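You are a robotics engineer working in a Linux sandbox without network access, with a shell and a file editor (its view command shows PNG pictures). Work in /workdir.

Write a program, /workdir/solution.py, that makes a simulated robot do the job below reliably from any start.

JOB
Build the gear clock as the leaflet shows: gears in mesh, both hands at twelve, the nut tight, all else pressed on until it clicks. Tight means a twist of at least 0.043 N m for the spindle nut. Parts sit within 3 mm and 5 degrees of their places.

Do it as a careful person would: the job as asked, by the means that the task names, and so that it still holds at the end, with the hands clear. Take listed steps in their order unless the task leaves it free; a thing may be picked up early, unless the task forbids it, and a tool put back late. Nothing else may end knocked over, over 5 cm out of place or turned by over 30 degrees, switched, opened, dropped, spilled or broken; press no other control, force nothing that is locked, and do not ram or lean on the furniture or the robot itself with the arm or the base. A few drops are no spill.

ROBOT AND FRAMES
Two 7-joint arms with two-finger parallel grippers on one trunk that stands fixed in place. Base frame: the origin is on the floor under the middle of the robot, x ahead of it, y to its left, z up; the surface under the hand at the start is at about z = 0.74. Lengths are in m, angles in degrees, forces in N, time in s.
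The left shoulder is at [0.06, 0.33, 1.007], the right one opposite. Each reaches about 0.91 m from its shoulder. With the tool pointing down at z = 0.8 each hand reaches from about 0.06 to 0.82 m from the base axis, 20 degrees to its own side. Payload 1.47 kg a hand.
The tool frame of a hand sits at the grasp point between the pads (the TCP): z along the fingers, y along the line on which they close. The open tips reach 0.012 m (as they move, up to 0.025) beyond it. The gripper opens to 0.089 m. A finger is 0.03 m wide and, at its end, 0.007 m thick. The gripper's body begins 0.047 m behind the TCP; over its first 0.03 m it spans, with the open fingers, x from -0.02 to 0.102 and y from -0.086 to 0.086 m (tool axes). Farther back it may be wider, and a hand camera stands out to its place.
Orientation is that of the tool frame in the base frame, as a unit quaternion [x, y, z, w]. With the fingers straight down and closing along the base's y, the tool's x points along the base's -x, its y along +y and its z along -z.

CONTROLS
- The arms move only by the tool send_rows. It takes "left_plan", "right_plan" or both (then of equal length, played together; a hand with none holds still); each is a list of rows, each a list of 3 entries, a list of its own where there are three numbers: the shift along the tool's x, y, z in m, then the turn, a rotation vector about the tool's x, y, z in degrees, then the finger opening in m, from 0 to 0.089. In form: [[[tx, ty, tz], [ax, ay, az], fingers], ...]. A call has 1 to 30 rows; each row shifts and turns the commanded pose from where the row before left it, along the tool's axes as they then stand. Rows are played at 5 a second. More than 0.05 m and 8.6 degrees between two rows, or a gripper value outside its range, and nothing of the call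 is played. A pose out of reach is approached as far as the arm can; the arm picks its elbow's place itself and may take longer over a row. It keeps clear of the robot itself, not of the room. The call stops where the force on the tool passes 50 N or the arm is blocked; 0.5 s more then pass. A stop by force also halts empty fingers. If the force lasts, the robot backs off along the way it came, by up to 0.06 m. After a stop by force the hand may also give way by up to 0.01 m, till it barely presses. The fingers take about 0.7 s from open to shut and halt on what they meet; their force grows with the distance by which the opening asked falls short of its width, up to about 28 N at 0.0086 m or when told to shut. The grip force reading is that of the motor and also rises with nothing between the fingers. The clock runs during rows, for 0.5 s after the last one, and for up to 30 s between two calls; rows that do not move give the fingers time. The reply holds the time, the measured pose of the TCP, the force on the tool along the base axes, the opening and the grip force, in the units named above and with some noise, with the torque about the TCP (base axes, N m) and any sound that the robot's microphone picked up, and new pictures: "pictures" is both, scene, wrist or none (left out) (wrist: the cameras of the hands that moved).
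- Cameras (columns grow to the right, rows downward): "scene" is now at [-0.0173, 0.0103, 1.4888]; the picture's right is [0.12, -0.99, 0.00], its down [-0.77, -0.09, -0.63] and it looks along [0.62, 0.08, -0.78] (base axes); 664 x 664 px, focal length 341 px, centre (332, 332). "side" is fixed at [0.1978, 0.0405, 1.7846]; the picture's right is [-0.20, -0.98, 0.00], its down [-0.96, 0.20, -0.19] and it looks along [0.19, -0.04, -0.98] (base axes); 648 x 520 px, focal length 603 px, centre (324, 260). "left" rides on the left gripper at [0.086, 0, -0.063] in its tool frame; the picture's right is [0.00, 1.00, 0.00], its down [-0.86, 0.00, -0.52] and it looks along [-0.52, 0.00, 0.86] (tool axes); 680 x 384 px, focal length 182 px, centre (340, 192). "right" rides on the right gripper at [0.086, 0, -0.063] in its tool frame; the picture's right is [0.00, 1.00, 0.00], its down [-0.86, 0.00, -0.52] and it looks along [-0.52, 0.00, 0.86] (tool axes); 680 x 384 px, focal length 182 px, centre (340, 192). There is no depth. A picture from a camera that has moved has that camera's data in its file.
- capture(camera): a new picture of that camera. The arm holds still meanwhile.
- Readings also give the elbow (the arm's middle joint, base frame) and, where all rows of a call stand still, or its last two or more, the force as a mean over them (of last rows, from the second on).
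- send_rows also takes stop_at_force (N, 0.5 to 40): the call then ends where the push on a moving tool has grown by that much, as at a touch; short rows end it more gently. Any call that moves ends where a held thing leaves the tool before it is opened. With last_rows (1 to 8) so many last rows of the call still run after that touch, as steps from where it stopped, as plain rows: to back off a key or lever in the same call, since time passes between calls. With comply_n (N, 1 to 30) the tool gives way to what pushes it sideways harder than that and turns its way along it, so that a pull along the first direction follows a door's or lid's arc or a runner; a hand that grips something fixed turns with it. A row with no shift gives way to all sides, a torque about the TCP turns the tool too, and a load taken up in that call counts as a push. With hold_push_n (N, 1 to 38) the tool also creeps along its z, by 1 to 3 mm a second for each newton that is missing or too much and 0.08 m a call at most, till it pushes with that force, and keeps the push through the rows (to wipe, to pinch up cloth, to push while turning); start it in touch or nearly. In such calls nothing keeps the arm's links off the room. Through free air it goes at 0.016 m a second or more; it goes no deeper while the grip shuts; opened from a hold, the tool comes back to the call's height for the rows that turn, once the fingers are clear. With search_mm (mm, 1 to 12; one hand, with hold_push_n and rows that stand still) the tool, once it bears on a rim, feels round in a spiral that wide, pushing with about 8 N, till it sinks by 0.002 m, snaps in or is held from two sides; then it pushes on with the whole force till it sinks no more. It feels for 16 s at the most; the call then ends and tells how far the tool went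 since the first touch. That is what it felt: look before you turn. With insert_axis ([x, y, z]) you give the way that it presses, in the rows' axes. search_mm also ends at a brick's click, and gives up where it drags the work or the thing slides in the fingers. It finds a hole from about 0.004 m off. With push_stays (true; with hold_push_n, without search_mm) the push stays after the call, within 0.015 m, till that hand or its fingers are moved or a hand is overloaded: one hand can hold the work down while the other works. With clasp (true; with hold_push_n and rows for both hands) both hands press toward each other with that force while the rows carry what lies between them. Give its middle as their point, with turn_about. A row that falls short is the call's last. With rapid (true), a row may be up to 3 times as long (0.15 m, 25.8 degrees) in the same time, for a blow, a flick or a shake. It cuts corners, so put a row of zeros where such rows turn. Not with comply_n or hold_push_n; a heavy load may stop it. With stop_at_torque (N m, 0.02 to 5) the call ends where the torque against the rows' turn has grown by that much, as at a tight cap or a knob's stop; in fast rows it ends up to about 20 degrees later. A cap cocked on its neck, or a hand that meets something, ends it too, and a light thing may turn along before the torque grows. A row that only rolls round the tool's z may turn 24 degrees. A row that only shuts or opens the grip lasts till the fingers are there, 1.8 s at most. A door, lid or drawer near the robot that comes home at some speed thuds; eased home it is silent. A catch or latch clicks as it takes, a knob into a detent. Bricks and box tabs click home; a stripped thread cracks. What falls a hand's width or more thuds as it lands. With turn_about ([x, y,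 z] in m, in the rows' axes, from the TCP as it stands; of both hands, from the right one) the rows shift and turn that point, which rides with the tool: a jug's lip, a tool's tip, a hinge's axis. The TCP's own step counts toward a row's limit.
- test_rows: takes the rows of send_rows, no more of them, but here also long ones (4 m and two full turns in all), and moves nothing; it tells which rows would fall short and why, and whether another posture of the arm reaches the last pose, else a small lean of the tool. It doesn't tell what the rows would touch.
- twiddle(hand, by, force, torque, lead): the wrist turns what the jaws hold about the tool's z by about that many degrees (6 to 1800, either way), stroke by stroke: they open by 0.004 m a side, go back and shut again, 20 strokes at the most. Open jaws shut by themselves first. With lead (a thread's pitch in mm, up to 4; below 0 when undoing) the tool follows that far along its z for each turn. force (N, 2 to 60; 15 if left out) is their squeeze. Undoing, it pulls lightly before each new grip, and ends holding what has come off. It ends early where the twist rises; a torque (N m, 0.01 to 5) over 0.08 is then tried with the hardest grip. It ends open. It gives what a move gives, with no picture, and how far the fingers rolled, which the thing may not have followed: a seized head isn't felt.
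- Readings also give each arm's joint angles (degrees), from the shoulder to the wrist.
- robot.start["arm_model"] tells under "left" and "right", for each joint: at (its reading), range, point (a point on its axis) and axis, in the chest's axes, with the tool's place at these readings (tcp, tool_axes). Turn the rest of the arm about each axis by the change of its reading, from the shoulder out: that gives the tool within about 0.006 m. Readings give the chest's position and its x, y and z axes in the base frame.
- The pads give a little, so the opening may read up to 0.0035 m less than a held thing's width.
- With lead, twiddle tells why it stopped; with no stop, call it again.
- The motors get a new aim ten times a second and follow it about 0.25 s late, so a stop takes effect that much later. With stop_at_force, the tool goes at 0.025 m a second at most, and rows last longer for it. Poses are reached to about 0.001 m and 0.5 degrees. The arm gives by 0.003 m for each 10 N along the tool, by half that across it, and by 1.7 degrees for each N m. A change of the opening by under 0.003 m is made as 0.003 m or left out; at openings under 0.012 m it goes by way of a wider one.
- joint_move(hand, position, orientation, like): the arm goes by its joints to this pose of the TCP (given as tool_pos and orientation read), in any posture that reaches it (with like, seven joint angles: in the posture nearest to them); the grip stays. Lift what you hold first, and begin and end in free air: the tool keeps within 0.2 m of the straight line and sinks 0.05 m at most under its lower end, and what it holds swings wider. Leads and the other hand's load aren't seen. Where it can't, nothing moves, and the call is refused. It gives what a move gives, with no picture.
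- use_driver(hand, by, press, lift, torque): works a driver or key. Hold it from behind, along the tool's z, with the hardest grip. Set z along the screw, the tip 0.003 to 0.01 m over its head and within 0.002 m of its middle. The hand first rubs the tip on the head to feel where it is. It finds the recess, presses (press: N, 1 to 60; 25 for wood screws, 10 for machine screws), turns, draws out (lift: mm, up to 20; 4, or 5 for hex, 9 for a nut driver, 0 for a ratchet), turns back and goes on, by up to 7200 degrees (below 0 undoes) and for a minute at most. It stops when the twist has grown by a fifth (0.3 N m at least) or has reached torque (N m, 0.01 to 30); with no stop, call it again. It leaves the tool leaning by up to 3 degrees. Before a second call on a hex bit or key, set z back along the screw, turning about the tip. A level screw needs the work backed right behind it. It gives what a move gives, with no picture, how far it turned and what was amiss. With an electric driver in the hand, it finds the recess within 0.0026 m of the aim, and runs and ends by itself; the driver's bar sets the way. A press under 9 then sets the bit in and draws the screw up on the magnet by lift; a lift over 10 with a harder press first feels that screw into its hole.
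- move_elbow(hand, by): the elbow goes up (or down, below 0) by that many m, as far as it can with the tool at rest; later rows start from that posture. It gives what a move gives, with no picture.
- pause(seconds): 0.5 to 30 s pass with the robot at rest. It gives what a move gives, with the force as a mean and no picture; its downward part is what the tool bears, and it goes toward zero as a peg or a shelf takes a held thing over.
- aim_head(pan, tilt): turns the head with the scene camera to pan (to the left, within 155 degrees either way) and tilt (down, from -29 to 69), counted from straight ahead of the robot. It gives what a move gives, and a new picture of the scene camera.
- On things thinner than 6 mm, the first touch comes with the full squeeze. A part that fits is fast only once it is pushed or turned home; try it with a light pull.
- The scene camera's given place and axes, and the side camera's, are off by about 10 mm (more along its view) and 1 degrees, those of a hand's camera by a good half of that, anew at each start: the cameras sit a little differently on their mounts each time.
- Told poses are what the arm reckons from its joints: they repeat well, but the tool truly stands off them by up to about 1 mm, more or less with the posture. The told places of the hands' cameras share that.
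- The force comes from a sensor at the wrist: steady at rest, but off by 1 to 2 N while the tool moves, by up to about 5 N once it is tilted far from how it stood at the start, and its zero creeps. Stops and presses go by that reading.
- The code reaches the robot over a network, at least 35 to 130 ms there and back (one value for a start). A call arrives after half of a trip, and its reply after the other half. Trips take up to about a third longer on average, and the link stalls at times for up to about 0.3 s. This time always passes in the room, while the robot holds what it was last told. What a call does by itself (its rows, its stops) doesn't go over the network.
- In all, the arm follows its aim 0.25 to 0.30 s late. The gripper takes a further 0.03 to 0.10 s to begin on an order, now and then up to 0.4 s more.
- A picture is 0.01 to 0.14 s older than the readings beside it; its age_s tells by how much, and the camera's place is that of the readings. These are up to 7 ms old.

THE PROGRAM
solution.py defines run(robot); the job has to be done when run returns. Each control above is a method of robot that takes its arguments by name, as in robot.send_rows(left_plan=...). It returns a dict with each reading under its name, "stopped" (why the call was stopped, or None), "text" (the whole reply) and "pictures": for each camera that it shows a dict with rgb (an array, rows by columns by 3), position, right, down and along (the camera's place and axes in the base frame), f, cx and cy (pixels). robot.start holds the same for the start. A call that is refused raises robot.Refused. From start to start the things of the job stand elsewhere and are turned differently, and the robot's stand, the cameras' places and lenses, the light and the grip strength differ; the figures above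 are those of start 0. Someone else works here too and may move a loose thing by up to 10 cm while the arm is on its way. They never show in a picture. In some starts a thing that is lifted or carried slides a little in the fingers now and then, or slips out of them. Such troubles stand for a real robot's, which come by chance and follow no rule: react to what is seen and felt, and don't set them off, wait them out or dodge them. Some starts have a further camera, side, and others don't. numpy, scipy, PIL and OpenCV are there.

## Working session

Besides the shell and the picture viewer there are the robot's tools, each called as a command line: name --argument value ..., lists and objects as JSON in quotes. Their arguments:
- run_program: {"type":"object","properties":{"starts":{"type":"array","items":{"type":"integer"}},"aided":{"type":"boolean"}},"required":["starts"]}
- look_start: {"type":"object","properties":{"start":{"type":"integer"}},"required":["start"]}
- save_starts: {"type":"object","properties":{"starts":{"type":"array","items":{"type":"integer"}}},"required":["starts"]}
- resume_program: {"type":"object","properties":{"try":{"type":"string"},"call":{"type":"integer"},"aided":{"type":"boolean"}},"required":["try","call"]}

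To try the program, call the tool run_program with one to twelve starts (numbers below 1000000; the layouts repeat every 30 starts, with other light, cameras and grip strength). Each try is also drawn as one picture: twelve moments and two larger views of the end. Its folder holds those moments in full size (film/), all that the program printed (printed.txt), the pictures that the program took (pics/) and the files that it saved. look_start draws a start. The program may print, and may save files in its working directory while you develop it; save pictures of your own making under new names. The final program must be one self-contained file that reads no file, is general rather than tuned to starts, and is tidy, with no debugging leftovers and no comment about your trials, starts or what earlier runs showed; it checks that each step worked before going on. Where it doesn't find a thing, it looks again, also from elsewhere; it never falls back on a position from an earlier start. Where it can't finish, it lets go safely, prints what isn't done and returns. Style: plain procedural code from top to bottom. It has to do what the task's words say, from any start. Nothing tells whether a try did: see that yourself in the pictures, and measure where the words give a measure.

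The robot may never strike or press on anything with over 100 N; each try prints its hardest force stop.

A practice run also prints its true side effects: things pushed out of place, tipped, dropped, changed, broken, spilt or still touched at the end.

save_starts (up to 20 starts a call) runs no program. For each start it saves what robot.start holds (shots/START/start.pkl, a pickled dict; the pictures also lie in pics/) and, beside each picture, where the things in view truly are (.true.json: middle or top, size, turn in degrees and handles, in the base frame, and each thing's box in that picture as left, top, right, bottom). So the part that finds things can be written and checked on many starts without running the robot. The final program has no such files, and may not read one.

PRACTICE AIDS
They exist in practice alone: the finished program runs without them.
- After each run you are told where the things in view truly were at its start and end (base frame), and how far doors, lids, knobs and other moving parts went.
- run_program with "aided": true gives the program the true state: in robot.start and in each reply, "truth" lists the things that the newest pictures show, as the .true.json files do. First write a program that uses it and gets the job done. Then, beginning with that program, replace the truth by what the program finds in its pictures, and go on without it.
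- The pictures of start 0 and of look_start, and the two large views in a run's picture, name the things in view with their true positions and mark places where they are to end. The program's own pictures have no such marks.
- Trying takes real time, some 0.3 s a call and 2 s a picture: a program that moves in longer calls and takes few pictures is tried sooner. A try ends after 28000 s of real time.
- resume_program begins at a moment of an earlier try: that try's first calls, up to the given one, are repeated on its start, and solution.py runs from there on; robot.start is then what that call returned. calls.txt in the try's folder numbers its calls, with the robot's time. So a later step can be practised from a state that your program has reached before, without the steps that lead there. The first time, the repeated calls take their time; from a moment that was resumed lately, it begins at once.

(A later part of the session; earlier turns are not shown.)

```bash
cd /workdir; cat src/40_find.py src/50_motion.py src/60_ready.py
```

```text
# Seeing the parts

def tone_of(colours):
    logs = np.log(colours + 5)
    return np.stack([logs[..., 0] - logs[..., 1], logs[..., 2] - logs[..., 1], logs[..., 1]], -1)


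def tone_at(view, points):
    return tone_of(np.median(sample(view["rgb"], project(view, points)), 0))


def tone_gap(a, b):
    return np.linalg.norm((a - b) * [1, 1, 0.22], axis=-1)


def busy(view, points):
    """How strong the edges are at points, from 0 to 1."""
    return np.linalg.norm(sample(view["edges"], project(view, points)), axis=-1)


def at_level(view, point, level):
    """Where the line of sight through a point meets a height."""
    return point + (point - view["eye"]) * ((level - point[..., 2]) / (point[..., 2] - view["eye"][2]))[..., None]


def fit_part(view, part, guess, reach, swing):
    """A part's pose within a reach and a swing of a guess, and how well its outline fits there."""
    swing = min(swing, part.period / 2)
    poses = around(guess, reach, 1.25, np.linspace(-swing, swing, 1 + 2 * int(np.ceil(swing / 4))))
    pose = poses[edge_scores(view, part.outline, poses, 0.7).argmax()]
    pose, _ = fit_outline(lambda trial: [(view, trial)], part.outline, pose, [2, 2, 0.01, 5], [1.5, 1.2, 1.2])
    return pose, edge_scores(view, part.outline, pose)


def peaks_of(scores, least, count):
    """The indices of the highest local peaks in a map."""
    rows, columns = np.nonzero((scores == cv2.dilate(scores, np.ones((7, 7)))) & (scores > least))
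    order = np.argsort(-scores[rows, columns])[:count]
    return rows[order], columns[order]


def lumps(view, part, centre, half):
    """Points at the height of a centre where something of about a part's size and colour stands out."""
    grid = level_grid(centre, half + 36, 2)
    pixels = project(view, grid)
    colours = sample(view["rgb"], pixels)
    tones = tone_of(colours)
    contrast = np.linalg.norm(tones - tone_of(cv2.medianBlur(colours.astype(np.uint8), 41) + 0.0), axis=-1)
    alike = np.exp(-(tone_gap(tones - view["white"], part.tone) / 0.3) ** 2)
    stuff = alike * np.clip(np.maximum(contrast / 0.3, 2 * busy(view, grid) - 0.6), 0, 1) * in_picture(view, pixels)
    span = apart(level_grid(STILL, 36, 2), STILL)
    core, halo = span < part.radius, (span > part.radius + 3) & (span < part.radius + 9)
    pattern = core / core.sum() - halo / halo.sum()
    scores = cv2.matchTemplate(stuff.astype(np.float32), pattern.astype(np.float32), cv2.TM_CCORR)
    return grid[18:-18, 18:-18][peaks_of(scores, max(0.1, 0.3 * scores.max()), 10)]


def rounds(view, plaque, part, centre, half):
    """Points at the height of a centre where a round outline of a part's size shows, even on ground of its colour."""
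    grid = level_grid(centre, half, 2)
    pixels = project(view, grid)
    gap = tone_gap(tone_of(sample(cv2.blur(view["rgb"], (5, 5)), pixels)) - view["white"], part.tone)
    scores = edge_scores(view, part.outline[::2], standing_at(view, plaque, part, grid), 1.2) - 0.6 * gap
    return grid[peaks_of((scores * in_picture(view, pixels)).astype(np.float32), 0.05, 6)]


def past_edge(plaque, points):
    return (abs(spot_of(plaque, points)) - BOARD).max(-1)


def ground_at(plaque, points):
    """The height of what lies under points: the dial, the plaque or else a tray."""
    on_dial = apart(spot_of(plaque, points), DIAL) < 59
    return plaque[2] + np.where(past_edge(plaque, points) < 0, DIAL_HEIGHT * on_dial, -TRAY_DEPTH)


def standing_at(view, plaque, part, points):
    """The poses of a part whose middle is seen at points."""
    ground = ground_at(plaque, at_level(view, points, plaque[2] + 5))
    return np.concatenate([at_level(view, points, ground + part.height / 2)[..., :2],
                           np.stack([ground, 0 * ground], -1)], -1)


def petal_score(view, part, pose):
    """How well a picture agrees with a fallen rose, whose foot is plain and whose petals are full of edges."""
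    if not part.period:
        return 0.2 - busy(view, placed(circles([9], part.height), pose)).mean()
    foot, petals = (np.array([(x, y, 25) for y in range(-7, 8)]) for x in (6.5, -3))
    return busy(view, placed(petals, pose)).mean() - busy(view, placed(foot, pose)).mean() - 0.3


def sighting(view, part, guess, reach):
    """A part's best pose near a guess, with a score for how well shape, colour and a clear surround agree with it."""
    pose, score = fit_part(view, part, guess, reach, 180)
    tone = tone_at(view, placed(part.face, pose))
    surround, _, _ = drawn(view, ring(part.radius + 4, [(0, 0), (0, 0.8 * part.height)], 48), pose)
    crowded = np.mean(busy(view, placed(surround, pose)) > 0.5)
    if "CANDS" in globals(): CANDS.append((part, pose, score, tone - view["white"], crowded))  #dev
    score -= 0.6 * tone_gap(tone - view["white"], part.tone) + 0.8 * max(0, crowded - 0.25)
    if part.lean:
        score += 0.04 + part.petals * 0.5 * petal_score(view, part, pose)
    return SimpleNamespace(view=view, part=part, pose=pose, score=score, tone=tone - view["white"], slope=STILL[:2])


def leaning_gear(view, part, guess):
    """A sighting of a gear that may lean on something, found by the top of its hub.

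    Its pose is that of an upright gear with the hub at the same place, and its slope points uphill.
    """
    bright, lift = brightened(view), np.r_[part.height * UP, 0]
    grid = level_grid(at_level(view, guess[:3] + part.height / 2 * UP, guess[2] + part.height), 16, 0.7)
    hubs = edge_scores(bright, HUB_TOP, np.pad(grid, ((0, 0), (0, 0), (0, 1))), 0.8).astype(np.float32)
    tilts = [tilt for tilt in level_grid(STILL, 42, 7)[..., :2].reshape(-1, 2) if np.hypot(*tilt) < 45]
    best, start = -1, np.r_[guess + lift, 0, 0]
    for top in grid[peaks_of(hubs, 0, 3)]:
        for centre in (at_level(view, top, top[2] + rise) for rise in (-6, 0, 6, 12, 18, 24)):
            poses = around(np.r_[centre, 0], 0, 1, np.arange(6) * part.period / 6)
            for tilt in tilts:
                scores = edge_scores(tilted(bright, centre, tilt), part.outline, poses - lift, 1)
                if scores.max() > best:
                    best, start = scores.max(), np.r_[poses[scores.argmax()], tilt]
    values, _ = fit_outline(lambda trial: [(tilted(bright, trial[:3], trial[4:]), trial[:4] - lift)], part.outline,
                            start, [2, 2, 3, 5, 5, 5], [2.5, 2, 1.5, 1.2, 1.2])
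    sight = sighting(tilted(view, values[:3], values[4:]), part, values[:4] - lift, 0)
    axis = turned([*values[4:], 0]) @ UP
    sight.view, sight.slope = view, -axis[:2] * (axis[2] < 0.99)
    sight.pose[:2] += 4 * sight.slope
    sight.pose[2] += 6 * np.hypot(*sight.slope)
    log("   leaning", values, sight.score)  #dev
    return sight


def outdone(sight):
    """Tells if a part of another kind fits better where one was sighted."""
    part, gap = sight.part, tone_gap(sight.tone, sight.part.tone)
    rivals = [other for other in PARTS.values() if other.radius > 0.7 * part.radius and tone_gap(other.tone, part.tone) > 0
              and (tone_gap(other.tone, part.tone) < 0.45 or tone_gap(other.tone, sight.tone) < gap)]
    return any(sighting(sight.view, other, sight.pose, 1.25).score > sight.score for other in rivals)


def spot_parts(view, plaque, part, centre, half, fitted, wary):
    """Sightings of the loose parts of a kind near a centre; when wary, also of what might be a fallen one.

    fitted: middles and radii of the parts on the plaque.
    """
    centre = with_height(centre, plaque[2] - TRAY_DEPTH + part.height / 2)
    points = list(lumps(view, part, centre, half))
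    if wary and part.fallen:
        points += list(rounds(view, plaque, part, centre, half))
    sights = []
    for point in points:
        if any(apart(at_level(view, middle, point[2]), point) < radius + 3 for middle, radius in fitted):
            continue
        guess = standing_at(view, plaque, part, point)
        if wary and part.fit == "mesh":
            sight = leaning_gear(view, part, guess)
        else:
            sight = max((sighting(view, posture, guess + [0, 0, 0, yaw], 5) for posture, yaw in postures(part, wary)),
                        key=lambda seen: seen.score)
        if sight.score > (0.05 if wary else part.least) and not outdone(sight):
            sights.append(sight)
            log("   spotted", sight.pose, sight.score, sight.part.lean)  #dev
        elif sight.score > 0.6 * part.least: log("   rejected", sight.pose, sight.score)  #dev
    return sorted(sights, key=lambda seen: -seen.score)


def postures(part, wary):
    """The ways that a part may rest, each with the yaw around which to try it."""
    fallen = [(posture, yaw) for posture in part.fallen for yaw in ((0, 180) if posture.period else (0,))]
    return [(part, 0)] + fallen * wary


def knob_score(sight, tone):
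    """How cleanly a knob's outline parts its tone from all else, and if it is on its head, how dark its bore is."""
    view, part, on_head = sight.view, sight.part, sight.part.lean and not sight.part.period
    unlike = np.linalg.norm((tone_of(view["rgb"]) - tone) * [1, 1, 0.1], axis=-1).astype(np.float32)
    poses = around(sight.pose, 1.5, 0.375, np.arange(-12, 13, 6) if part.period else (0,))
    _, pixels, normals = drawn(view, part.outline[:40] if on_head else part.outline, poses)
    normals = normals * np.sign(((pixels - pixels.mean(1, keepdims=True)) * normals).sum(-1, keepdims=True))
    inside, outside, beyond = (sample(unlike, pixels + step * normals) for step in (-1.2, 1.2, 3.6))
    score = 2 * ((outside - inside) / (np.max([inside, outside, beyond], 0) + 0.03)).mean(-1).max()
    if on_head:
        rim, bore = (tone_at(view, placed(circles([radius], part.height), sight.pose)) for radius in (4.8, 1.2))
        score += 1.5 * np.clip((rim - bore).sum() - 0.3, -0.3, 0.3)
    return score


def identify(view, plaque, part, point):
    """How a part rests at a point, from a close picture from above. None if it isn't there."""
    guess = standing_at(view, plaque, part, point + part.height / 2 * UP)
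    if part.fit == "mesh":
        sight = leaning_gear(view, part, guess)
        return sight if sight.score > part.least and not outdone(sight) else None
    sights = [sighting(view, posture, guess + [0, 0, rise, yaw], 7.5)
              for posture, yaw in postures(part, True) for rise in (-6, 0, 5)]
    sight = max(sights, key=lambda seen: seen.score)
    if sight.score < 0.75 * part.least:
        log("   identify none", sight.pose, sight.score)  #dev
        return None
    trust = 0.3 if outdone(sight) else 1
    if part.fallen and not part.petals:
        tone = tone_at(view, placed(face_of(part.width, 0.7 * part.height, (0.25, 0.35)), sight.pose))
        sight = max(sights, key=lambda seen: seen.score + knob_score(seen, tone))
    log("   identify", sight.pose, sight.score, sight.part.lean, np.array([s.score + (knob_score(s, tone) if part.fallen and not part.petals else 0) for s in sights]).reshape(-1, 3).max(1))  #dev
    sight.pose[2], sight.score = guess[2], trust * sight.score
    return sight


def free_spot(view, pose, part, allowed):
    """The roomiest allowed point of the surface that a part stands on, or None."""
    grid = level_grid(pose, 200, 2)
    bare = ((busy(view, grid) < 0.4) & in_picture(view, project(view, grid))).astype(np.uint8)
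    bare = cv2.erode(bare, np.ones((3, 3)), borderValue=0)
    _, labels = cv2.connectedComponents(bare, connectivity=4)
    beside = labels[(apart(grid, pose) < part.radius + 16) & (labels > 0)]
    if not len(beside):
        return None
    room = 2 * cv2.distanceTransform(bare, cv2.DIST_L2, 5) * (labels == np.bincount(beside).argmax()) * allowed(grid)
    return grid[np.unravel_index(room.argmax(), room.shape)] if room.max() > part.radius + 6 else None


# Moving an arm

def make_arm(robot, name, side):
    arm = SimpleNamespace(robot=robot, name=name, side=side, shoulder=np.array([60, 330 * side]), mount=np.zeros(6),
                          white=None, park=None, held=None, source=None, lost_at=None, clicked=False, vacated=[])
    read(arm, robot.start)
    arm.aim, arm.aim_axes, arm.opening = arm.at, arm.axes, min(arm.gap, 89)
    return arm


def read(arm, reply):
    """Takes the arm's readings from a reply."""
    arm.at = 1000 * np.array(reply[arm.name + "_tool_pos"])
    arm.axes = Rotation.from_quat(reply[arm.name + "_orientation"]).as_matrix()
    arm.gap = 1000 * reply[arm.name + "_finger_gap"]
    arm.force = np.array(reply[arm.name + "_force"])
    arm.twist = reply[arm.name + "_moment"][2]
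    arm.joints = reply[arm.name + "_joint angles"]
    arm.elbow = 1000 * np.array(reply[arm.name + "_elbow"])
    arm.stopped = reply.get("stopped")
    heard = str(reply.get("heard"))
    if "snap" in heard or "pop" in heard:
        arm.clicked = heard.rfind("snap") > heard.rfind("pop")
    if "left the tool" in str(arm.stopped):
        arm.lost_at = arm.at
    if reply.get("heard") or (arm.stopped and "as much as was asked" not in arm.stopped): log("   !!", reply.get("heard"), arm.stopped)  #dev


def play(arm, rows, **options):
    plan = [[(shift / 1000).tolist(), turn.tolist(), arm.opening / 1000] for shift, turn in rows]
    read(arm, arm.robot.send_rows(**{arm.name + "_plan": plan}, **options))


def facing(yaw):
    """Tool axes with the fingers straight down; at yaw 0 the camera is on the robot's side."""
    return spin(yaw) @ DOWN


def yaw_of(axes):
    return bearing(-axes[:, 0])


def glide(arm, goal, axes=None, step=40, turn_step=8, rest=1, **options):
    """Moves the tool on a straight line and keeps track of the commanded pose. Tells if it ran to the end."""
    start, start_axes = arm.aim, arm.aim_axes
    way = np.asarray(goal, float) - start
    turn = STILL if axes is None else turn_of(start_axes.T @ axes)
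    count = max(1, int(np.ceil(max(np.linalg.norm(way) / step, np.linalg.norm(turn) / turn_step))))
    rows = [((start_axes @ turned(turn * i / count)).T @ way / count, turn / count) for i in range(count)]
    rows += [(STILL, STILL)] * rest
    share = 1
    for first in range(0, len(rows), 30):
        play(arm, rows[first:first + 30], **options)
        if arm.stopped and "row's line" not in arm.stopped:
            arm.aim, arm.aim_axes = arm.at, arm.axes
            return False
        if arm.stopped:
            whole, done = np.r_[way, turn], np.r_[arm.at - start, turn_of(start_axes.T @ arm.axes)]
            share = np.clip(done @ whole / (whole @ whole + 1e-9), -1, 1)
            break
    arm.aim, arm.aim_axes = start + share * way, start_axes @ turned(share * turn)
    return not arm.stopped


def go(arm, goal, yaw=None):
    """Moves through free air, by the short way round the robot's side. Tells if the tool got there."""
    axes = arm.aim_axes if yaw is None else facing(yaw)
    if yaw is not None and abs(yaw - yaw_of(arm.aim_axes)) > 170:
        glide(arm, (arm.aim + goal) / 2, facing((yaw + yaw_of(arm.aim_axes)) / 2), rest=0)
    for _ in range(3):
        glide(arm, goal, axes, step=40 if arm.held is None else 18)
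        miss = turn_of(axes.T @ arm.axes)
        if np.linalg.norm(arm.at - goal) < 3 and np.linalg.norm(miss) < 2:
            arm.aim, arm.aim_axes = arm.aim + 0.3 * (arm.at - arm.aim), arm.aim_axes @ turned(0.3 * miss)
            return True
        log("   go short", arm.name, goal, arm.at, miss, arm.joints)  #dev
        play(arm, [(STILL, STILL)] * 3)
        arm.aim, arm.aim_axes = arm.at, arm.axes
    return False


def centre_on(arm, goal):
    """Nudges the tool until it is read to stand over a point."""
    for _ in range(4):
        if apart(goal, arm.at) < 0.35:
            break
        glide(arm, arm.aim + 0.8 * np.r_[(goal - arm.at)[:2], 0])


def set_fingers(arm, opening):
    arm.opening = opening
    play(arm, [(STILL, STILL)] * 2)


def lower(arm, level, force, step=1):
    """Goes straight down to a height, or until the push has grown by a force. Tells if it met something."""
    return not glide(arm, with_height(arm.aim, level), step=step, rest=0, stop_at_force=force)


def tips_level(arm):
    return arm.at[2] - tip_length(arm.gap)


def look(arm):
    view = make_view(arm.robot.capture(camera=arm.name)["pictures"][arm.name], arm.mount)
    log("  at", arm.at.tolist() + [yaw_of(arm.axes), arm.gap], "lean", elbow_lean(arm))  #dev
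    return hide_fingers(dict(view, white=arm.white), arm.at, arm.axes, arm.gap)


def within_reach(arm, point, reach):
    """The point, drawn toward the shoulder if it lies farther from it than the reach."""
    way = point[:2] - arm.shoulder
    return np.r_[arm.shoulder + unit(way) * min(np.linalg.norm(way), reach), point[2]]


def yaw_choices(arm, point):
    """The yaws that the wrist allows over a point with the camera not beyond it."""
    return arm.side * np.arange(arm.side * bearing(point[:2] - arm.shoulder) + 20, 121)


def easy_yaw(arm, point):
    """A yaw that keeps the camera on the robot's side and the wrist away from its limit."""
    return arm.side * max(0, arm.side * bearing(point[:2] - arm.shoulder) + 40)


def elbow_lean(arm):
    """How far the elbow stands to the side of the line from the shoulder to the tool."""
    return (spin(-bearing(arm.at[:2] - arm.shoulder)) @ (arm.elbow - with_height(arm.shoulder, 0)))[1]


def raise_elbow(arm):
    before = arm.at, elbow_lean(arm), arm.joints  #dev
    read(arm, arm.robot.move_elbow(hand=arm.name, by=0.15))
    arm.aim, arm.aim_axes = arm.at, arm.axes
    log("  elbow", arm.name, "moved", arm.at - before[0], "lean", before[1], elbow_lean(arm), before[2], arm.joints)  #dev


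def unwind(arm, place):
    """Draws the arm back to a place, in a posture with the elbow up and room to turn the wrist."""
    yaw = easy_yaw(arm, place)
    if arm.joints[6] < 0:
        go(arm, arm.aim, yaw)
        raise_elbow(arm)
        go(arm, place, yaw)
    else:
        go(arm, place, -40 * arm.side)
    log("before", arm.at, arm.joints)  #dev
    read(arm, arm.robot.joint_move(hand=arm.name, position=(place / 1000).tolist(),
                                   orientation=Rotation.from_matrix(facing(yaw)).as_quat().tolist(),
                                   like=[bearing(place[:2] - arm.shoulder) * -arm.side, -40, 0, 148, 0, 70, -135]))
    arm.aim, arm.aim_axes = arm.at, arm.axes
    log("unwound", arm.at, arm.joints)  #dev


# Getting ready

def rise(job, arm):
    if arm.aim[2] < job.plaque[2] + TRAVEL - 3:
        go(arm, with_height(arm.aim, job.plaque[2] + TRAVEL))


def travel(job, arm, point, yaw, height=TRAVEL):
    """Goes over a point by a way that clears everything, an empty hand in legs between which its elbow is kept up.

    Tells if the tool got there.
    """
    rise(job, arm)
    start, goal = np.r_[arm.aim, yaw_of(arm.aim_axes)], np.r_[point[:2], job.plaque[2] + height, yaw]
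    legs = 1 + int(apart(start, goal) / 220) * (arm.held is None)
    for place in np.linspace(start, goal, legs + 1)[1:]:
        if arm.held is None and abs(elbow_lean(arm)) > 90:
            raise_elbow(arm)
        arrived = go(arm, place[:3], place[3])
    return arrived


def park(job, arm):
    travel(job, arm, arm.park, easy_yaw(arm, arm.park), 220)


def use(job, arm):
    """Gives an arm the room to work."""
    if job.arm is not None and job.arm is not arm:
        park(job, job.arm)
    job.arm = arm
    return arm


def stretch(arm, *points):
    return max(apart(arm.shoulder, point) for point in points)


def handiest(job, *points):
    return min(job.arms, key=lambda arm: stretch(arm, *points))


def reaches(job, arm, points, reach=REACH):
    """Tells if points lie within an arm's reach and clear of the other arm's parking place."""
    other = next(one for one in job.arms if one is not arm)
    return (apart(points, arm.shoulder) < reach) & (apart(points, other.park) > 200)


def spot_with_head(job, picture):
    pose = spot_plaque(make_view(picture), with_height(np.array([500, 0]), job.plaque[2]), 300)
    if pose is not None:
        job.plaque = pose
    return pose is not None


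def search_with_head(job):
    """Looks for the plaque with the head's camera in several directions."""
    if job.arm is not None:
        park(job, job.arm)
    return any(spot_with_head(job, job.robot.aim_head(pan=pan, tilt=52)["pictures"]["scene"]) for pan in (0, 25, -25))


def track_plaque(job, view):
    """Updates the plaque's pose if a picture shows it about where it was."""
    pose = fit_plaque(view, job.plaque, [3, 3, 1, 1], [6, 4, 3, 2, 1.5, 1.5], 72)
    if pose is None or apart(pose, job.plaque) > 3 or abs(pose[3] - job.plaque[3]) > 1:
        return False
    job.plaque = pose
    return True


def refind_plaque(job, arm):
    """Looks for a plaque that is no longer where it was."""
    log("REFIND plaque")  #dev
    for turn in (0, 40, 70):
        place = within_reach(arm, job.plaque, 640)
        travel(job, arm, place, easy_yaw(arm, place) + turn * arm.side, 150)
        pose = see_plaque(look(arm), job.plaque[:3], 1)
        if pose is not None:
            job.plaque = pose
            return True
        if turn:
            search_with_head(job)
    return False


def calibrate(job, arm):
    """Learns how the hand's camera sits on its mount, from pictures of the plaque and a touch on it."""
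    arm.opening, arm.mount, sightings = 89, np.zeros(6), []
    for x, y, height, yaw in ((0, 0, 150, 20), (-30, 60, 150, 70), (0, -50, 150, 120),
                              (-20, 50, 75, 120), (10, -40, 75, 70), (30, 40, 75, 20)):
        travel(job, arm, within_reach(arm, job.plaque[:3] + [x, y * arm.side, 0], 650), yaw * arm.side, height)
        view = look(arm)
        pose = see_plaque(view, job.plaque[:3], 8)
        if pose is not None:
            sightings.append((view, pose))
            job.plaque = np.r_[pose[:2], job.plaque[2], pose[3]]
    if len(sightings) < 5:
        return False
    plaque, _, agreed = fit_mount(sightings, job.plaque[2])
    if not agreed:
        return False
    spot = min((on_plaque(plaque, spot) for spot in BARE_SPOTS), key=lambda point: stretch(arm, point))
    arm.opening = 0
    travel(job, arm, spot, easy_yaw(arm, spot))
    lower(arm, plaque[2] + TIP + 10, 3, 3)
    touched = lower(arm, plaque[2] + TIP - 10, 3)
    level = tips_level(arm)
    log("touch", touched, arm.at, level)  #dev
    rise(job, arm)
    if not touched:
        return False
    job.plaque, arm.mount, agreed = fit_mount(sightings, level)
    arm.white = tone_at(sightings[0][0], on_plaque(job.plaque, DIAL) + circles([22, 28], DIAL_HEIGHT))
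    log("RESULT", arm.name, job.plaque.tolist() + arm.mount.tolist() + arm.white.tolist())  #dev
    return agreed and track_plaque(job, look(arm))


def get_ready(job):
    seen = spot_with_head(job, job.robot.start["pictures"]["scene"])
    for arm in job.arms:
        arm.park = np.array([420, job.plaque[1] + 470 * arm.side, job.plaque[2] + 220])
        unwind(arm, arm.park)
    if not seen and not search_with_head(job):
        return False
    job.centre = job.plaque[:2]
    for arm in reversed(job.arms):
        for _ in range(4):
            if calibrate(job, use(job, arm)):
                break
            search_with_head(job)
        else:
            return False
    return True
```

```bash
cd /workdir; cat src/65_search.py src/70_fetch.py
```

```text
# Searching for a part

VIEWPOINTS = [(0, 270), (0, -270), (0, 60), (0, -60), (-90, 170), (-90, -170), (70, 220), (70, -220),
              (-70, 380), (-70, -380), (70, 390), (70, -390), (-120, 0), (70, 0)]


def seat_of(job, step, height=0.0):
    return on_plaque(job.plaque, step.spot, height)


def can_fit(job, arm, seat):
    return stretch(arm, seat) < REACH or arm is handiest(job, seat)


def arm_for(job, point, seat):
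    """The arm that reaches both a part and its seat, else the one that is nearer to the part."""
    arms = [arm for arm in job.arms if can_fit(job, arm, seat) and reaches(job, arm, point)]
    return min(arms, key=lambda arm: (max(stretch(arm, point, seat), REACH - 40), arm is not job.arm),
               default=handiest(job, point))


def loose_parts(job, view, part, centre, half, wary=False):
    fitted = [(seat_of(job, step, step.home + step.part.height / 2), step.part.width / 2 if wary else step.part.radius)
              for step in job.steps if step.done]
    return [seen for seen in spot_parts(view, job.plaque, part, centre, half, fitted, wary)
            if abs(seen.pose[1] - job.centre[1]) < SIDE_ROOM + 30]


def look_closely(job, step, sight):
    """Looks at a part with the fingers over it, following it if it has moved and turning the hand if it shows poorly.

    Returns the sighting, or None.
    """
    for turn in (0, 40, 80):
        arm = use(job, arm_for(job, sight.pose, seat_of(job, step)))
        arm.opening = step.part.width + 12
        place = within_reach(arm, sight.pose, REACH + 15)
        travel(job, arm, place, arm.side * min(120, abs(easy_yaw(arm, place)) + turn))
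        sights = loose_parts(job, look(arm), step.part, place, 110)
        near = [seen for seen in sights if apart(seen.pose, place) < 20]
        if near and near[0].score > step.part.least + 0.1 * (turn < 80):
            return near[0]
        if sights and turn == 40:
            sight = min(sights, key=lambda seen: apart(seen.pose, place))
        log("  look again", turn)  #dev
    return None


def look_down(job, arm, point, ahead):
    """A close picture with the fingers so far beyond a point, as the reach and the leaflet allow."""
    yaws = yaw_choices(arm, point)
    wanted = point[:3] + ahead * spin(yaws)[..., 0]
    places = np.array([within_reach(arm, place, REACH) for place in wanted])
    places[:, :2] = np.clip(places[:, :2], job.centre - SIDE_ROOM, job.centre + [100, SIDE_ROOM])
    best = np.argmin(apart(places, wanted) + 0.2 * abs(yaws - easy_yaw(arm, point)))
    arm.opening = 89
    travel(job, arm, places[best], yaws[best])
    glide(arm, with_height(arm.aim, job.plaque[2] + 54), step=11, rest=2)
    return look(arm)


def make_hunt(duds, sure):
    """What a search has checked, and its sightings that stayed under the score from which it is sure of a part."""
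    return SimpleNamespace(checked=list(duds), sure=sure, doubtful=[])


def examine(job, step, points, hunt):
    """Looks from straight above at points where the part may be, until it is found upright or fallen."""
    for point in points:
        if any(apart(point, other) < 6 for other in hunt.checked):
            continue
        hunt.checked.append(point)
        arm = use(job, arm_for(job, point, seat_of(job, step)))
        sight = identify(look_down(job, arm, point, 80), job.plaque, step.part, point[:3])
        if sight is None or any(apart(sight.pose, seat_of(job, other)) < (other.part.width + step.part.width) / 2 - 4
                                for other in job.steps if other.done):
            continue
        if sight.score > hunt.sure:
            return sight
        hunt.doubtful.append(sight)
        log("   doubtful")  #dev
    return None


def search_near(job, step, point, hunt):
    """Searches around a point for a part that may have fallen."""
    for ahead in (45, -20):
        view = look_down(job, use(job, arm_for(job, point, seat_of(job, step))), point, ahead)
        sights = loose_parts(job, view, step.part, point, 110, True)
        sights.sort(key=lambda seen: apart(seen.pose, point) - 400 * seen.score)
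        sight = examine(job, step, [seen.pose for seen in sights[:4]], hunt)
        if sight is not None:
            return sight
    return None


def search(job, step, wary, hunt):
    """Searches from one viewpoint after another; when wary, also for a fallen part."""
    seat = seat_of(job, step)
    for viewpoint in list(job.viewpoints):
        place = with_height(job.centre + viewpoint, job.plaque[2])
        arm = use(job, handiest(job, place))
        arm.opening = 89
        log("  survey", viewpoint, arm.name, "WARY" * wary)  #dev
        travel(job, arm, within_reach(arm, place, 660), easy_yaw(arm, place), 140)
        sights = [seen for seen in loose_parts(job, look(arm), step.part, arm.at, 150, wary)
                  if all(apart(seen.pose, point) > 6 for point in hunt.checked)][:4]
        if wary:
            sight = examine(job, step, [seen.pose for seen in sights], hunt)
        else:
            sights.sort(key=lambda seen: not can_fit(job, arm_for(job, seen.pose, seat), seat))
            sight = next(filter(None, (look_closely(job, step, seen) for seen in sights)), None)
        if sight is not None:
            job.viewpoints.sort(key=lambda other: other != viewpoint)
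            return sight
    return None


def find_part(job, step, left_at, lost_at, duds):
    """Looks where the part was left or lost, then everywhere, warily first if one of its kind may have fallen,
    and last at what was doubtful. duds: places where what was taken for it could not be picked up.
    """
    hunt = make_hunt(duds, 0.36 * (step.part.fit != "mesh"))
    wary, lead = step.name in job.upset, left_at if lost_at is None else lost_at
    sight = (left_at is not None and examine(job, step, [left_at], make_hunt(duds, 0))
             or lead is not None and search_near(job, step, lead, hunt)
             or search(job, step, wary, hunt))
    hunt.checked = duds + [seen.pose for seen in hunt.doubtful]
    sight = sight or search(job, step, not wary, hunt)
    hunt.doubtful.sort(key=lambda seen: -seen.score)
    return sight or examine(job, step, [seen.pose for seen in hunt.doubtful], make_hunt(duds, 0))


# Handling a part

FINGERS = np.array([[x, side * y, 0] for x in (-15, -8, 0, 8, 15) for y in (0, 4, 8) for side in (-1, 1)], float)
FINGER_SIDES = np.array([[0, side, 0] for side in (-1, 1) * 15])


def finger_prints(point, yaws, opening, shift=0.0):
    """Points under the open fingers, for each of the yaws, with a point so far from their middle."""
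    prints = FINGERS + FINGER_SIDES * opening / 2 - [shift, 0, 0]
    return placed(prints, np.c_[np.tile(point[:3], (len(yaws), 1)), yaws])


def turn_missing(job, step, yaw):
    """How far a part at this yaw has to turn: a hand to twelve, a gear into mesh with the gear before it."""
    if step.part.period == 360:
        return wrapped(job.plaque[3] + 90 - yaw)
    mate = step.mate
    if mate is None:
        return 0 * yaw
    way = bearing(step.spot - mate.spot)
    meshed = way + 180 + ((way - mate.yaw) / mate.part.period + 0.5) * step.part.period
    return wrapped(job.plaque[3] + meshed - yaw, step.part.period)


def off_flats(part, turn):
    """By how much the fingers miss the flats of a hand's eight-sided hub when it is turned so far against them."""
    return wrapped(turn - 22.5, 45) * (part.period == 360)


def tips_over(sight, yaw, shift):
    """Tells if a fallen part that is gripped in this way comes nearer to upright when the hand leans over."""
    return (shift == EDGE) & ((abs(wrapped(yaw - sight.pose[3])) < 20) | (sight.part.period == 0))


def obstacles(job, sight):
    """Points around a part that would stop or catch the fingers, and how sure that is for each."""
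    view, pose = sight.view, sight.pose
    grid = level_grid(pose + [0, 0, 3, 0], 44, 2).reshape(-1, 3)
    ground = ground_at(job.plaque, grid)
    sure = 1.0 * (ground > pose[2] + 5)
    for step in job.steps:
        sure[apart(grid, seat_of(job, step)) < (step.part.width / 2 if step.done else 3)] = 1
    beyond = apart(grid, pose) - apart(sight.part.outline[:, 1:], STILL).max()
    pixels = project(view, grid)
    low = (beyond > 2) & (np.maximum(ground, pose[2]) < job.plaque[2] - 7) & in_picture(view, pixels)
    if (low & (beyond < 9)).any():
        tones = tone_of(sample(cv2.blur(view["rgb"], (3, 3)), pixels))
        unlike = tone_gap(tones, np.median(tones[low & (beyond < 9)], 0))
        sure[low] = np.clip(np.maximum(10 * unlike - 1.5, 6 * busy(view, grid) - 3.6), 0, 1)[low]
    return grid, sure


def crowding(job, sight, yaws, shift, opening):
    """For each yaw, how much stands where the fingers come down on a part or close."""
    points, sure = obstacles(job, sight)
    local = (points - sight.pose[:3]) @ spin(yaws) + [shift, 0, 0]
    depth = ([15, opening / 2 + 9] - abs(local[..., :2])).min(-1)
    return np.sqrt(np.clip(depth / 5 + 0.5, 0, 1) @ sure)


def grip_costs(job, arm, step, sight, yaws, shift, opening):
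    """How ill each yaw suits the room around a part and what the part needs next."""
    part, pose = sight.part, sight.pose
    cost = busy(sight.view, finger_prints(pose + [0, 0, 3, 0], yaws, opening, shift)).mean(1)
    cost += 0.4 * crowding(job, sight, yaws, shift, opening) + 0.002 * abs(yaws - easy_yaw(arm, pose))
    if sight.slope.any():
        return cost - 4 * np.sign(shift) * spin(yaws)[:, :2, 0] @ sight.slope
    if part.lean:
        unturned = abs(wrapped(pose[3] + yaws - yaws[:, None] - yaws.mean())).min(1)
        cost += (0.01 * abs(wrapped(yaws - pose[3], 90)) + 0.003 * unturned) * bool(part.period)
        return cost + 0.05 * bool(shift) - 0.4 * tips_over(sight, yaws, shift)
    if part.period == 360:
        later = yaws + turn_missing(job, step, pose[3])
        cost += 0.02 * abs(later[:, None] - yaw_choices(arm, seat_of(job, step))[4:-4]).min(1)
        cost += 0.1 * abs(off_flats(part, pose[3] - yaws))
    return cost + 0.6 * bool(shift)


def choose_grip(job, step, sight, failed):
    """The best grip on a part that is unlike the failed ones. Its shift moves the part toward the fingers' edge."""
    awkward = failed or sight.part.lean or sight.slope.any() or step.name in job.upset
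    arms = [arm for arm in job.arms if arm is job.arm or failed and reaches(job, arm, sight.pose)]
    grips = []
    for arm, shift, slack in product(arms, (0, EDGE, -EDGE), (12, 7)) if awkward else [(job.arm, 0, 12)]:
        yaws, opening = yaw_choices(arm, sight.pose), sight.part.width + slack
        cost = grip_costs(job, arm, step, sight, yaws, shift, opening) + 0.2 * (arm is not job.arm) - 0.03 * slack
        for old in failed[-3:]:
            moved = apart(shift * spin(yaws)[..., 0], old.shift * spin(old.yaw)[:, 0]) + abs(opening - old.opening)
            cost += np.exp(-(wrapped(yaws - old.yaw, 180) / 25) ** 2 - (moved / 12) ** 2)
        grips.append(SimpleNamespace(cost=cost.min(), arm=arm, yaw=yaws[cost.argmin()], shift=shift, opening=opening))
    g = min(grips, key=lambda grip: grip.cost); log("  choice", g.cost, g.arm.name, g.yaw, g.shift, g.opening, "crowding", crowding(job, sight, np.array([g.yaw]), g.shift, g.opening))  #dev
    return min(grips, key=lambda grip: grip.cost)


def in_hand(arm, hold):
    """The poses that a part has for given holds, which are poses relative to the hand."""
    yaw = yaw_of(arm.axes)
    return np.concatenate([arm.at + hold[..., :3] @ spin(yaw).T, yaw + hold[..., 3:]], -1)


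def fit_hold(view, arm, part):
    """How the held part sits between the fingers in a picture. Only petals let it sit off their middle."""
    view = brightened(view)
    swing, sideways = part.period / 2 * (part.fit == "mesh"), 2 * part.petals
    changes = np.array([[x, y, 0, turn] for x in np.arange(-8, 8.1, 0.5) for y in np.arange(-sideways, sideways + 0.1, 0.5)
                        for turn in np.arange(-swing, swing + 1, 2)])
    scores = edge_scores(view, part.outline, in_hand(arm, arm.held + changes), 0.7)
    rough = arm.held + changes[np.argmax(scores - abs(changes) @ [0.02, 0.01, 0, 0.002])]
    hold, _ = fit_outline(lambda trial: [(view, in_hand(arm, trial))], part.outline, rough,
                          [1.5, 0.3 + sideways / 2, 0.01, 0.01 + swing / 4], [3, 2.5, 2, 1.5], swell=0.7)
    log("  held", hold, "change", hold - arm.held, "score", edge_scores(view, part.outline, in_hand(arm, hold)))  #dev
    return hold


def tool_for(arm, point, yaw):
    """Where the TCP is when the held part's foot is at a point."""
    return point[:3] - spin(yaw) @ arm.held[:3]


def holds(arm, part):
    return abs(arm.gap - part.width) < (0.45 * part.width if part.lean else 3)


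def release(job, arm):
    set_fingers(arm, arm.gap + 7)
    arm.held = None
    rise(job, arm)


def grasp(job, arm, sight, grip, leeway):
    """Feels for the ground beside a part, grips the part and lifts it, even if the fingers end on something that is
    higher by up to a leeway. Returns how much higher that was."""
    part, pose, aside = sight.part, sight.pose, -grip.shift * spin(grip.yaw)[:, 0]
    arm.opening = grip.opening
    if not travel(job, arm, pose[:3] + aside, grip.yaw):
        return np.inf
    zero = arm.force[2]
    touched = (lower(arm, pose[2] + 25 + TIP, 4, 4)
               or lower(arm, job.plaque[2] - TABLE_DEPTH + part.ledge + TIP - 5, 3, 1.5))
    felt = tips_level(arm)
    higher = felt - part.ledge - pose[2]
    log("  felt", higher, "yaw", grip.yaw, "shift", grip.shift)  #dev
    if not touched or higher > leeway:
        rise(job, arm)
        return higher
    ground = pose[2] + higher * (higher < 3)
    middle = at_level(sight.view, pose[:3] + part.height / 2 * UP, ground + part.height / 2)
    arm.source = with_height(middle, ground)
    go(arm, with_height(middle + aside, max(ground + part.tips, felt + 1) + TIP))
    set_fingers(arm, 0)
    yaw = yaw_of(arm.axes)
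    along, _, below = spin(-yaw) @ (arm.source - arm.at)
    arm.held = np.array([along, GRIP_SHIFT, below, pose[3] - yaw - off_flats(part, pose[3] - yaw)])
    log("  grip", arm.gap, arm.held, arm.source)  #dev
    if holds(arm, part):
        glide(arm, arm.aim + 6 * UP, step=3, rest=3)
        log("  lift pull", zero - arm.force[2])  #dev
    if not holds(arm, part) or zero - arm.force[2] > 2.2:
        release(job, arm)
    rise(job, arm)
    return higher


def push_plaque(job, arm, pose):
    """Pushes the plaque by its edge away from a part that lies against it."""
    spot = spot_of(job.plaque, pose)
    outward = np.sign(spot) * (abs(spot) - BOARD == past_edge(job.plaque, pose))
    rim = np.where(outward, outward * BOARD, spot - 40 * np.sign(spot))
    start, end = (on_plaque(job.plaque, rim + way * outward, TIP - 6) for way in (19, -14))
    yaws = yaw_choices(arm, start)
    arm.opening = 0
    log("PUSH plaque", spot, start, end)  #dev
    if travel(job, arm, start, yaws[abs(wrapped(yaws - bearing(end - start) + 90, 180)).argmin()]):
        if not lower(arm, start[2], 3, 2):
            glide(arm, end, step=4, stop_at_force=15)
            log("  pushed", arm.at - end, arm.force)  #dev
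            glide(arm, start)
    refind_plaque(job, arm)


def drag_clear(job, arm, sight):
    """Rests the shut fingers on a part that is hemmed in and drags it toward the most room.

    Returns where it is if it has rolled along.
    """
    paths = sight.pose[:3] + spin(np.arange(0, 360, 10))[:, None, :, 0] * np.arange(10, 41, 10)[:, None]
    room = np.min([apart(paths, seat_of(job, step)) - step.part.radius * step.done for step in job.steps], 0)
    end = paths[(np.minimum(room, 30) - 0.3 * np.maximum(past_edge(job.plaque, paths), 0)).sum(1).argmax(), -1]
    yaws = yaw_choices(arm, sight.pose)
    cost = crowding(job, sight, yaws, 0, 0) + 0.002 * abs(wrapped(yaws - bearing(end - sight.pose[:3]), 180))
    arm.opening = 0
    log("DRAG", sight.pose, end)  #dev
    if travel(job, arm, sight.pose, yaws[cost.argmin()]) and lower(arm, sight.pose[2] + TIP + 3, 2, 2):
        log("  top", tips_level(arm) - sight.pose[2])  #dev
        glide(arm, with_height(end, arm.aim[2]), step=5, rest=0, hold_push_n=3)
        log("  dragged", arm.at - end, arm.force)  #dev
        arm.aim, arm.aim_axes = arm.at, arm.axes
    rise(job, arm)
    return (sight.pose[:3] + end) / 2


def put_down(job, arm, spot, yaw):
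    """Sets the held part down at a free spot, with the hand as near to a yaw as it gets."""
    log("PUT DOWN", spot, yaw)  #dev
    yaws = yaw_choices(arm, spot)
    yaw = yaws[abs(wrapped(yaws - yaw)).argmin()]
    goal = tool_for(arm, spot, yaw)
    travel(job, arm, goal, yaw)
    if not lower(arm, goal[2] + 10, 4, 3):
        lower(arm, goal[2] - 10, 3)
    release(job, arm)


def lean_yaw(job, arm):
    """The yaw at which the hand leans over sideways to its forearm, away from the leaflet."""
    way = on_plaque(job.plaque, DIAL)[:2] - arm.shoulder
    return arm.side * np.clip(arm.side * bearing(way) + 125, 75, 110)


def dial_spot(job, arm):
    """A free point of the dial on an arm's side."""
    spots = [on_plaque(job.plaque, DIAL + 40 * spin(angle)[:2, 0], DIAL_HEIGHT) for angle in (45, 135, 225, 315)]
    return max(spots, key=lambda spot: spot @ spin(115 * arm.side)[:, 0])


def rest_spot(job, arm):
    """A roomy place for a part: where the arm has taken its largest one from, or else on the dial."""
    return max(arm.vacated, key=lambda entry: entry[0], default=(0, dial_spot(job, arm)))[1]


def tip_over(job, arm, part, spot):
    """Leans the hand over a spot, so that the part at the edge of its fingers comes down on its next face."""
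    yaw = lean_yaw(job, arm)
    axes = facing(yaw) @ turned([0, part.lean, 0])
    middle = DOWN @ (arm.held[:3] + part.height / 2 * UP)
    travel(job, arm, spot - axes @ middle, yaw)
    glide(arm, arm.aim, axes, turn_step=5, rest=2)
    log("TIP OVER", spot, yaw, arm.at - arm.aim, turn_of(axes.T @ arm.axes), arm.joints, arm.elbow)  #dev
    if not lower(arm, spot[2] + 45, 4, 3):
        lower(arm, spot[2] + 15, 3)
    log("   down at", arm.at - spot, arm.gap)  #dev
    release(job, arm)
    go(arm, arm.aim, yaw)


def set_aside(job, arm, sight, grip):
    """Sets a fallen or badly gripped part down, tipped toward upright or turned so that it can be. Returns where."""
    if tips_over(sight, grip.yaw, grip.shift):
        spot = dial_spot(job, arm)
        tip_over(job, arm, sight.part, spot)
    else:
        spot = rest_spot(job, arm)
        put_down(job, arm, spot, yaw_choices(arm, spot).mean() - arm.held[3] if sight.part.period == 180 else grip.yaw)
    return spot


def hand_over(job, arm, step, sight):
    """Leaves the held part where the other arm reaches it."""
    spot = free_spot(sight.view, arm.source, step.part,
                     lambda grid: np.all([reaches(job, one, grid, REACH - 15) for one in job.arms], 0))
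    spot = dial_spot(job, arm) if spot is None else spot
    put_down(job, arm, spot, yaw_of(arm.axes))
    return spot
```

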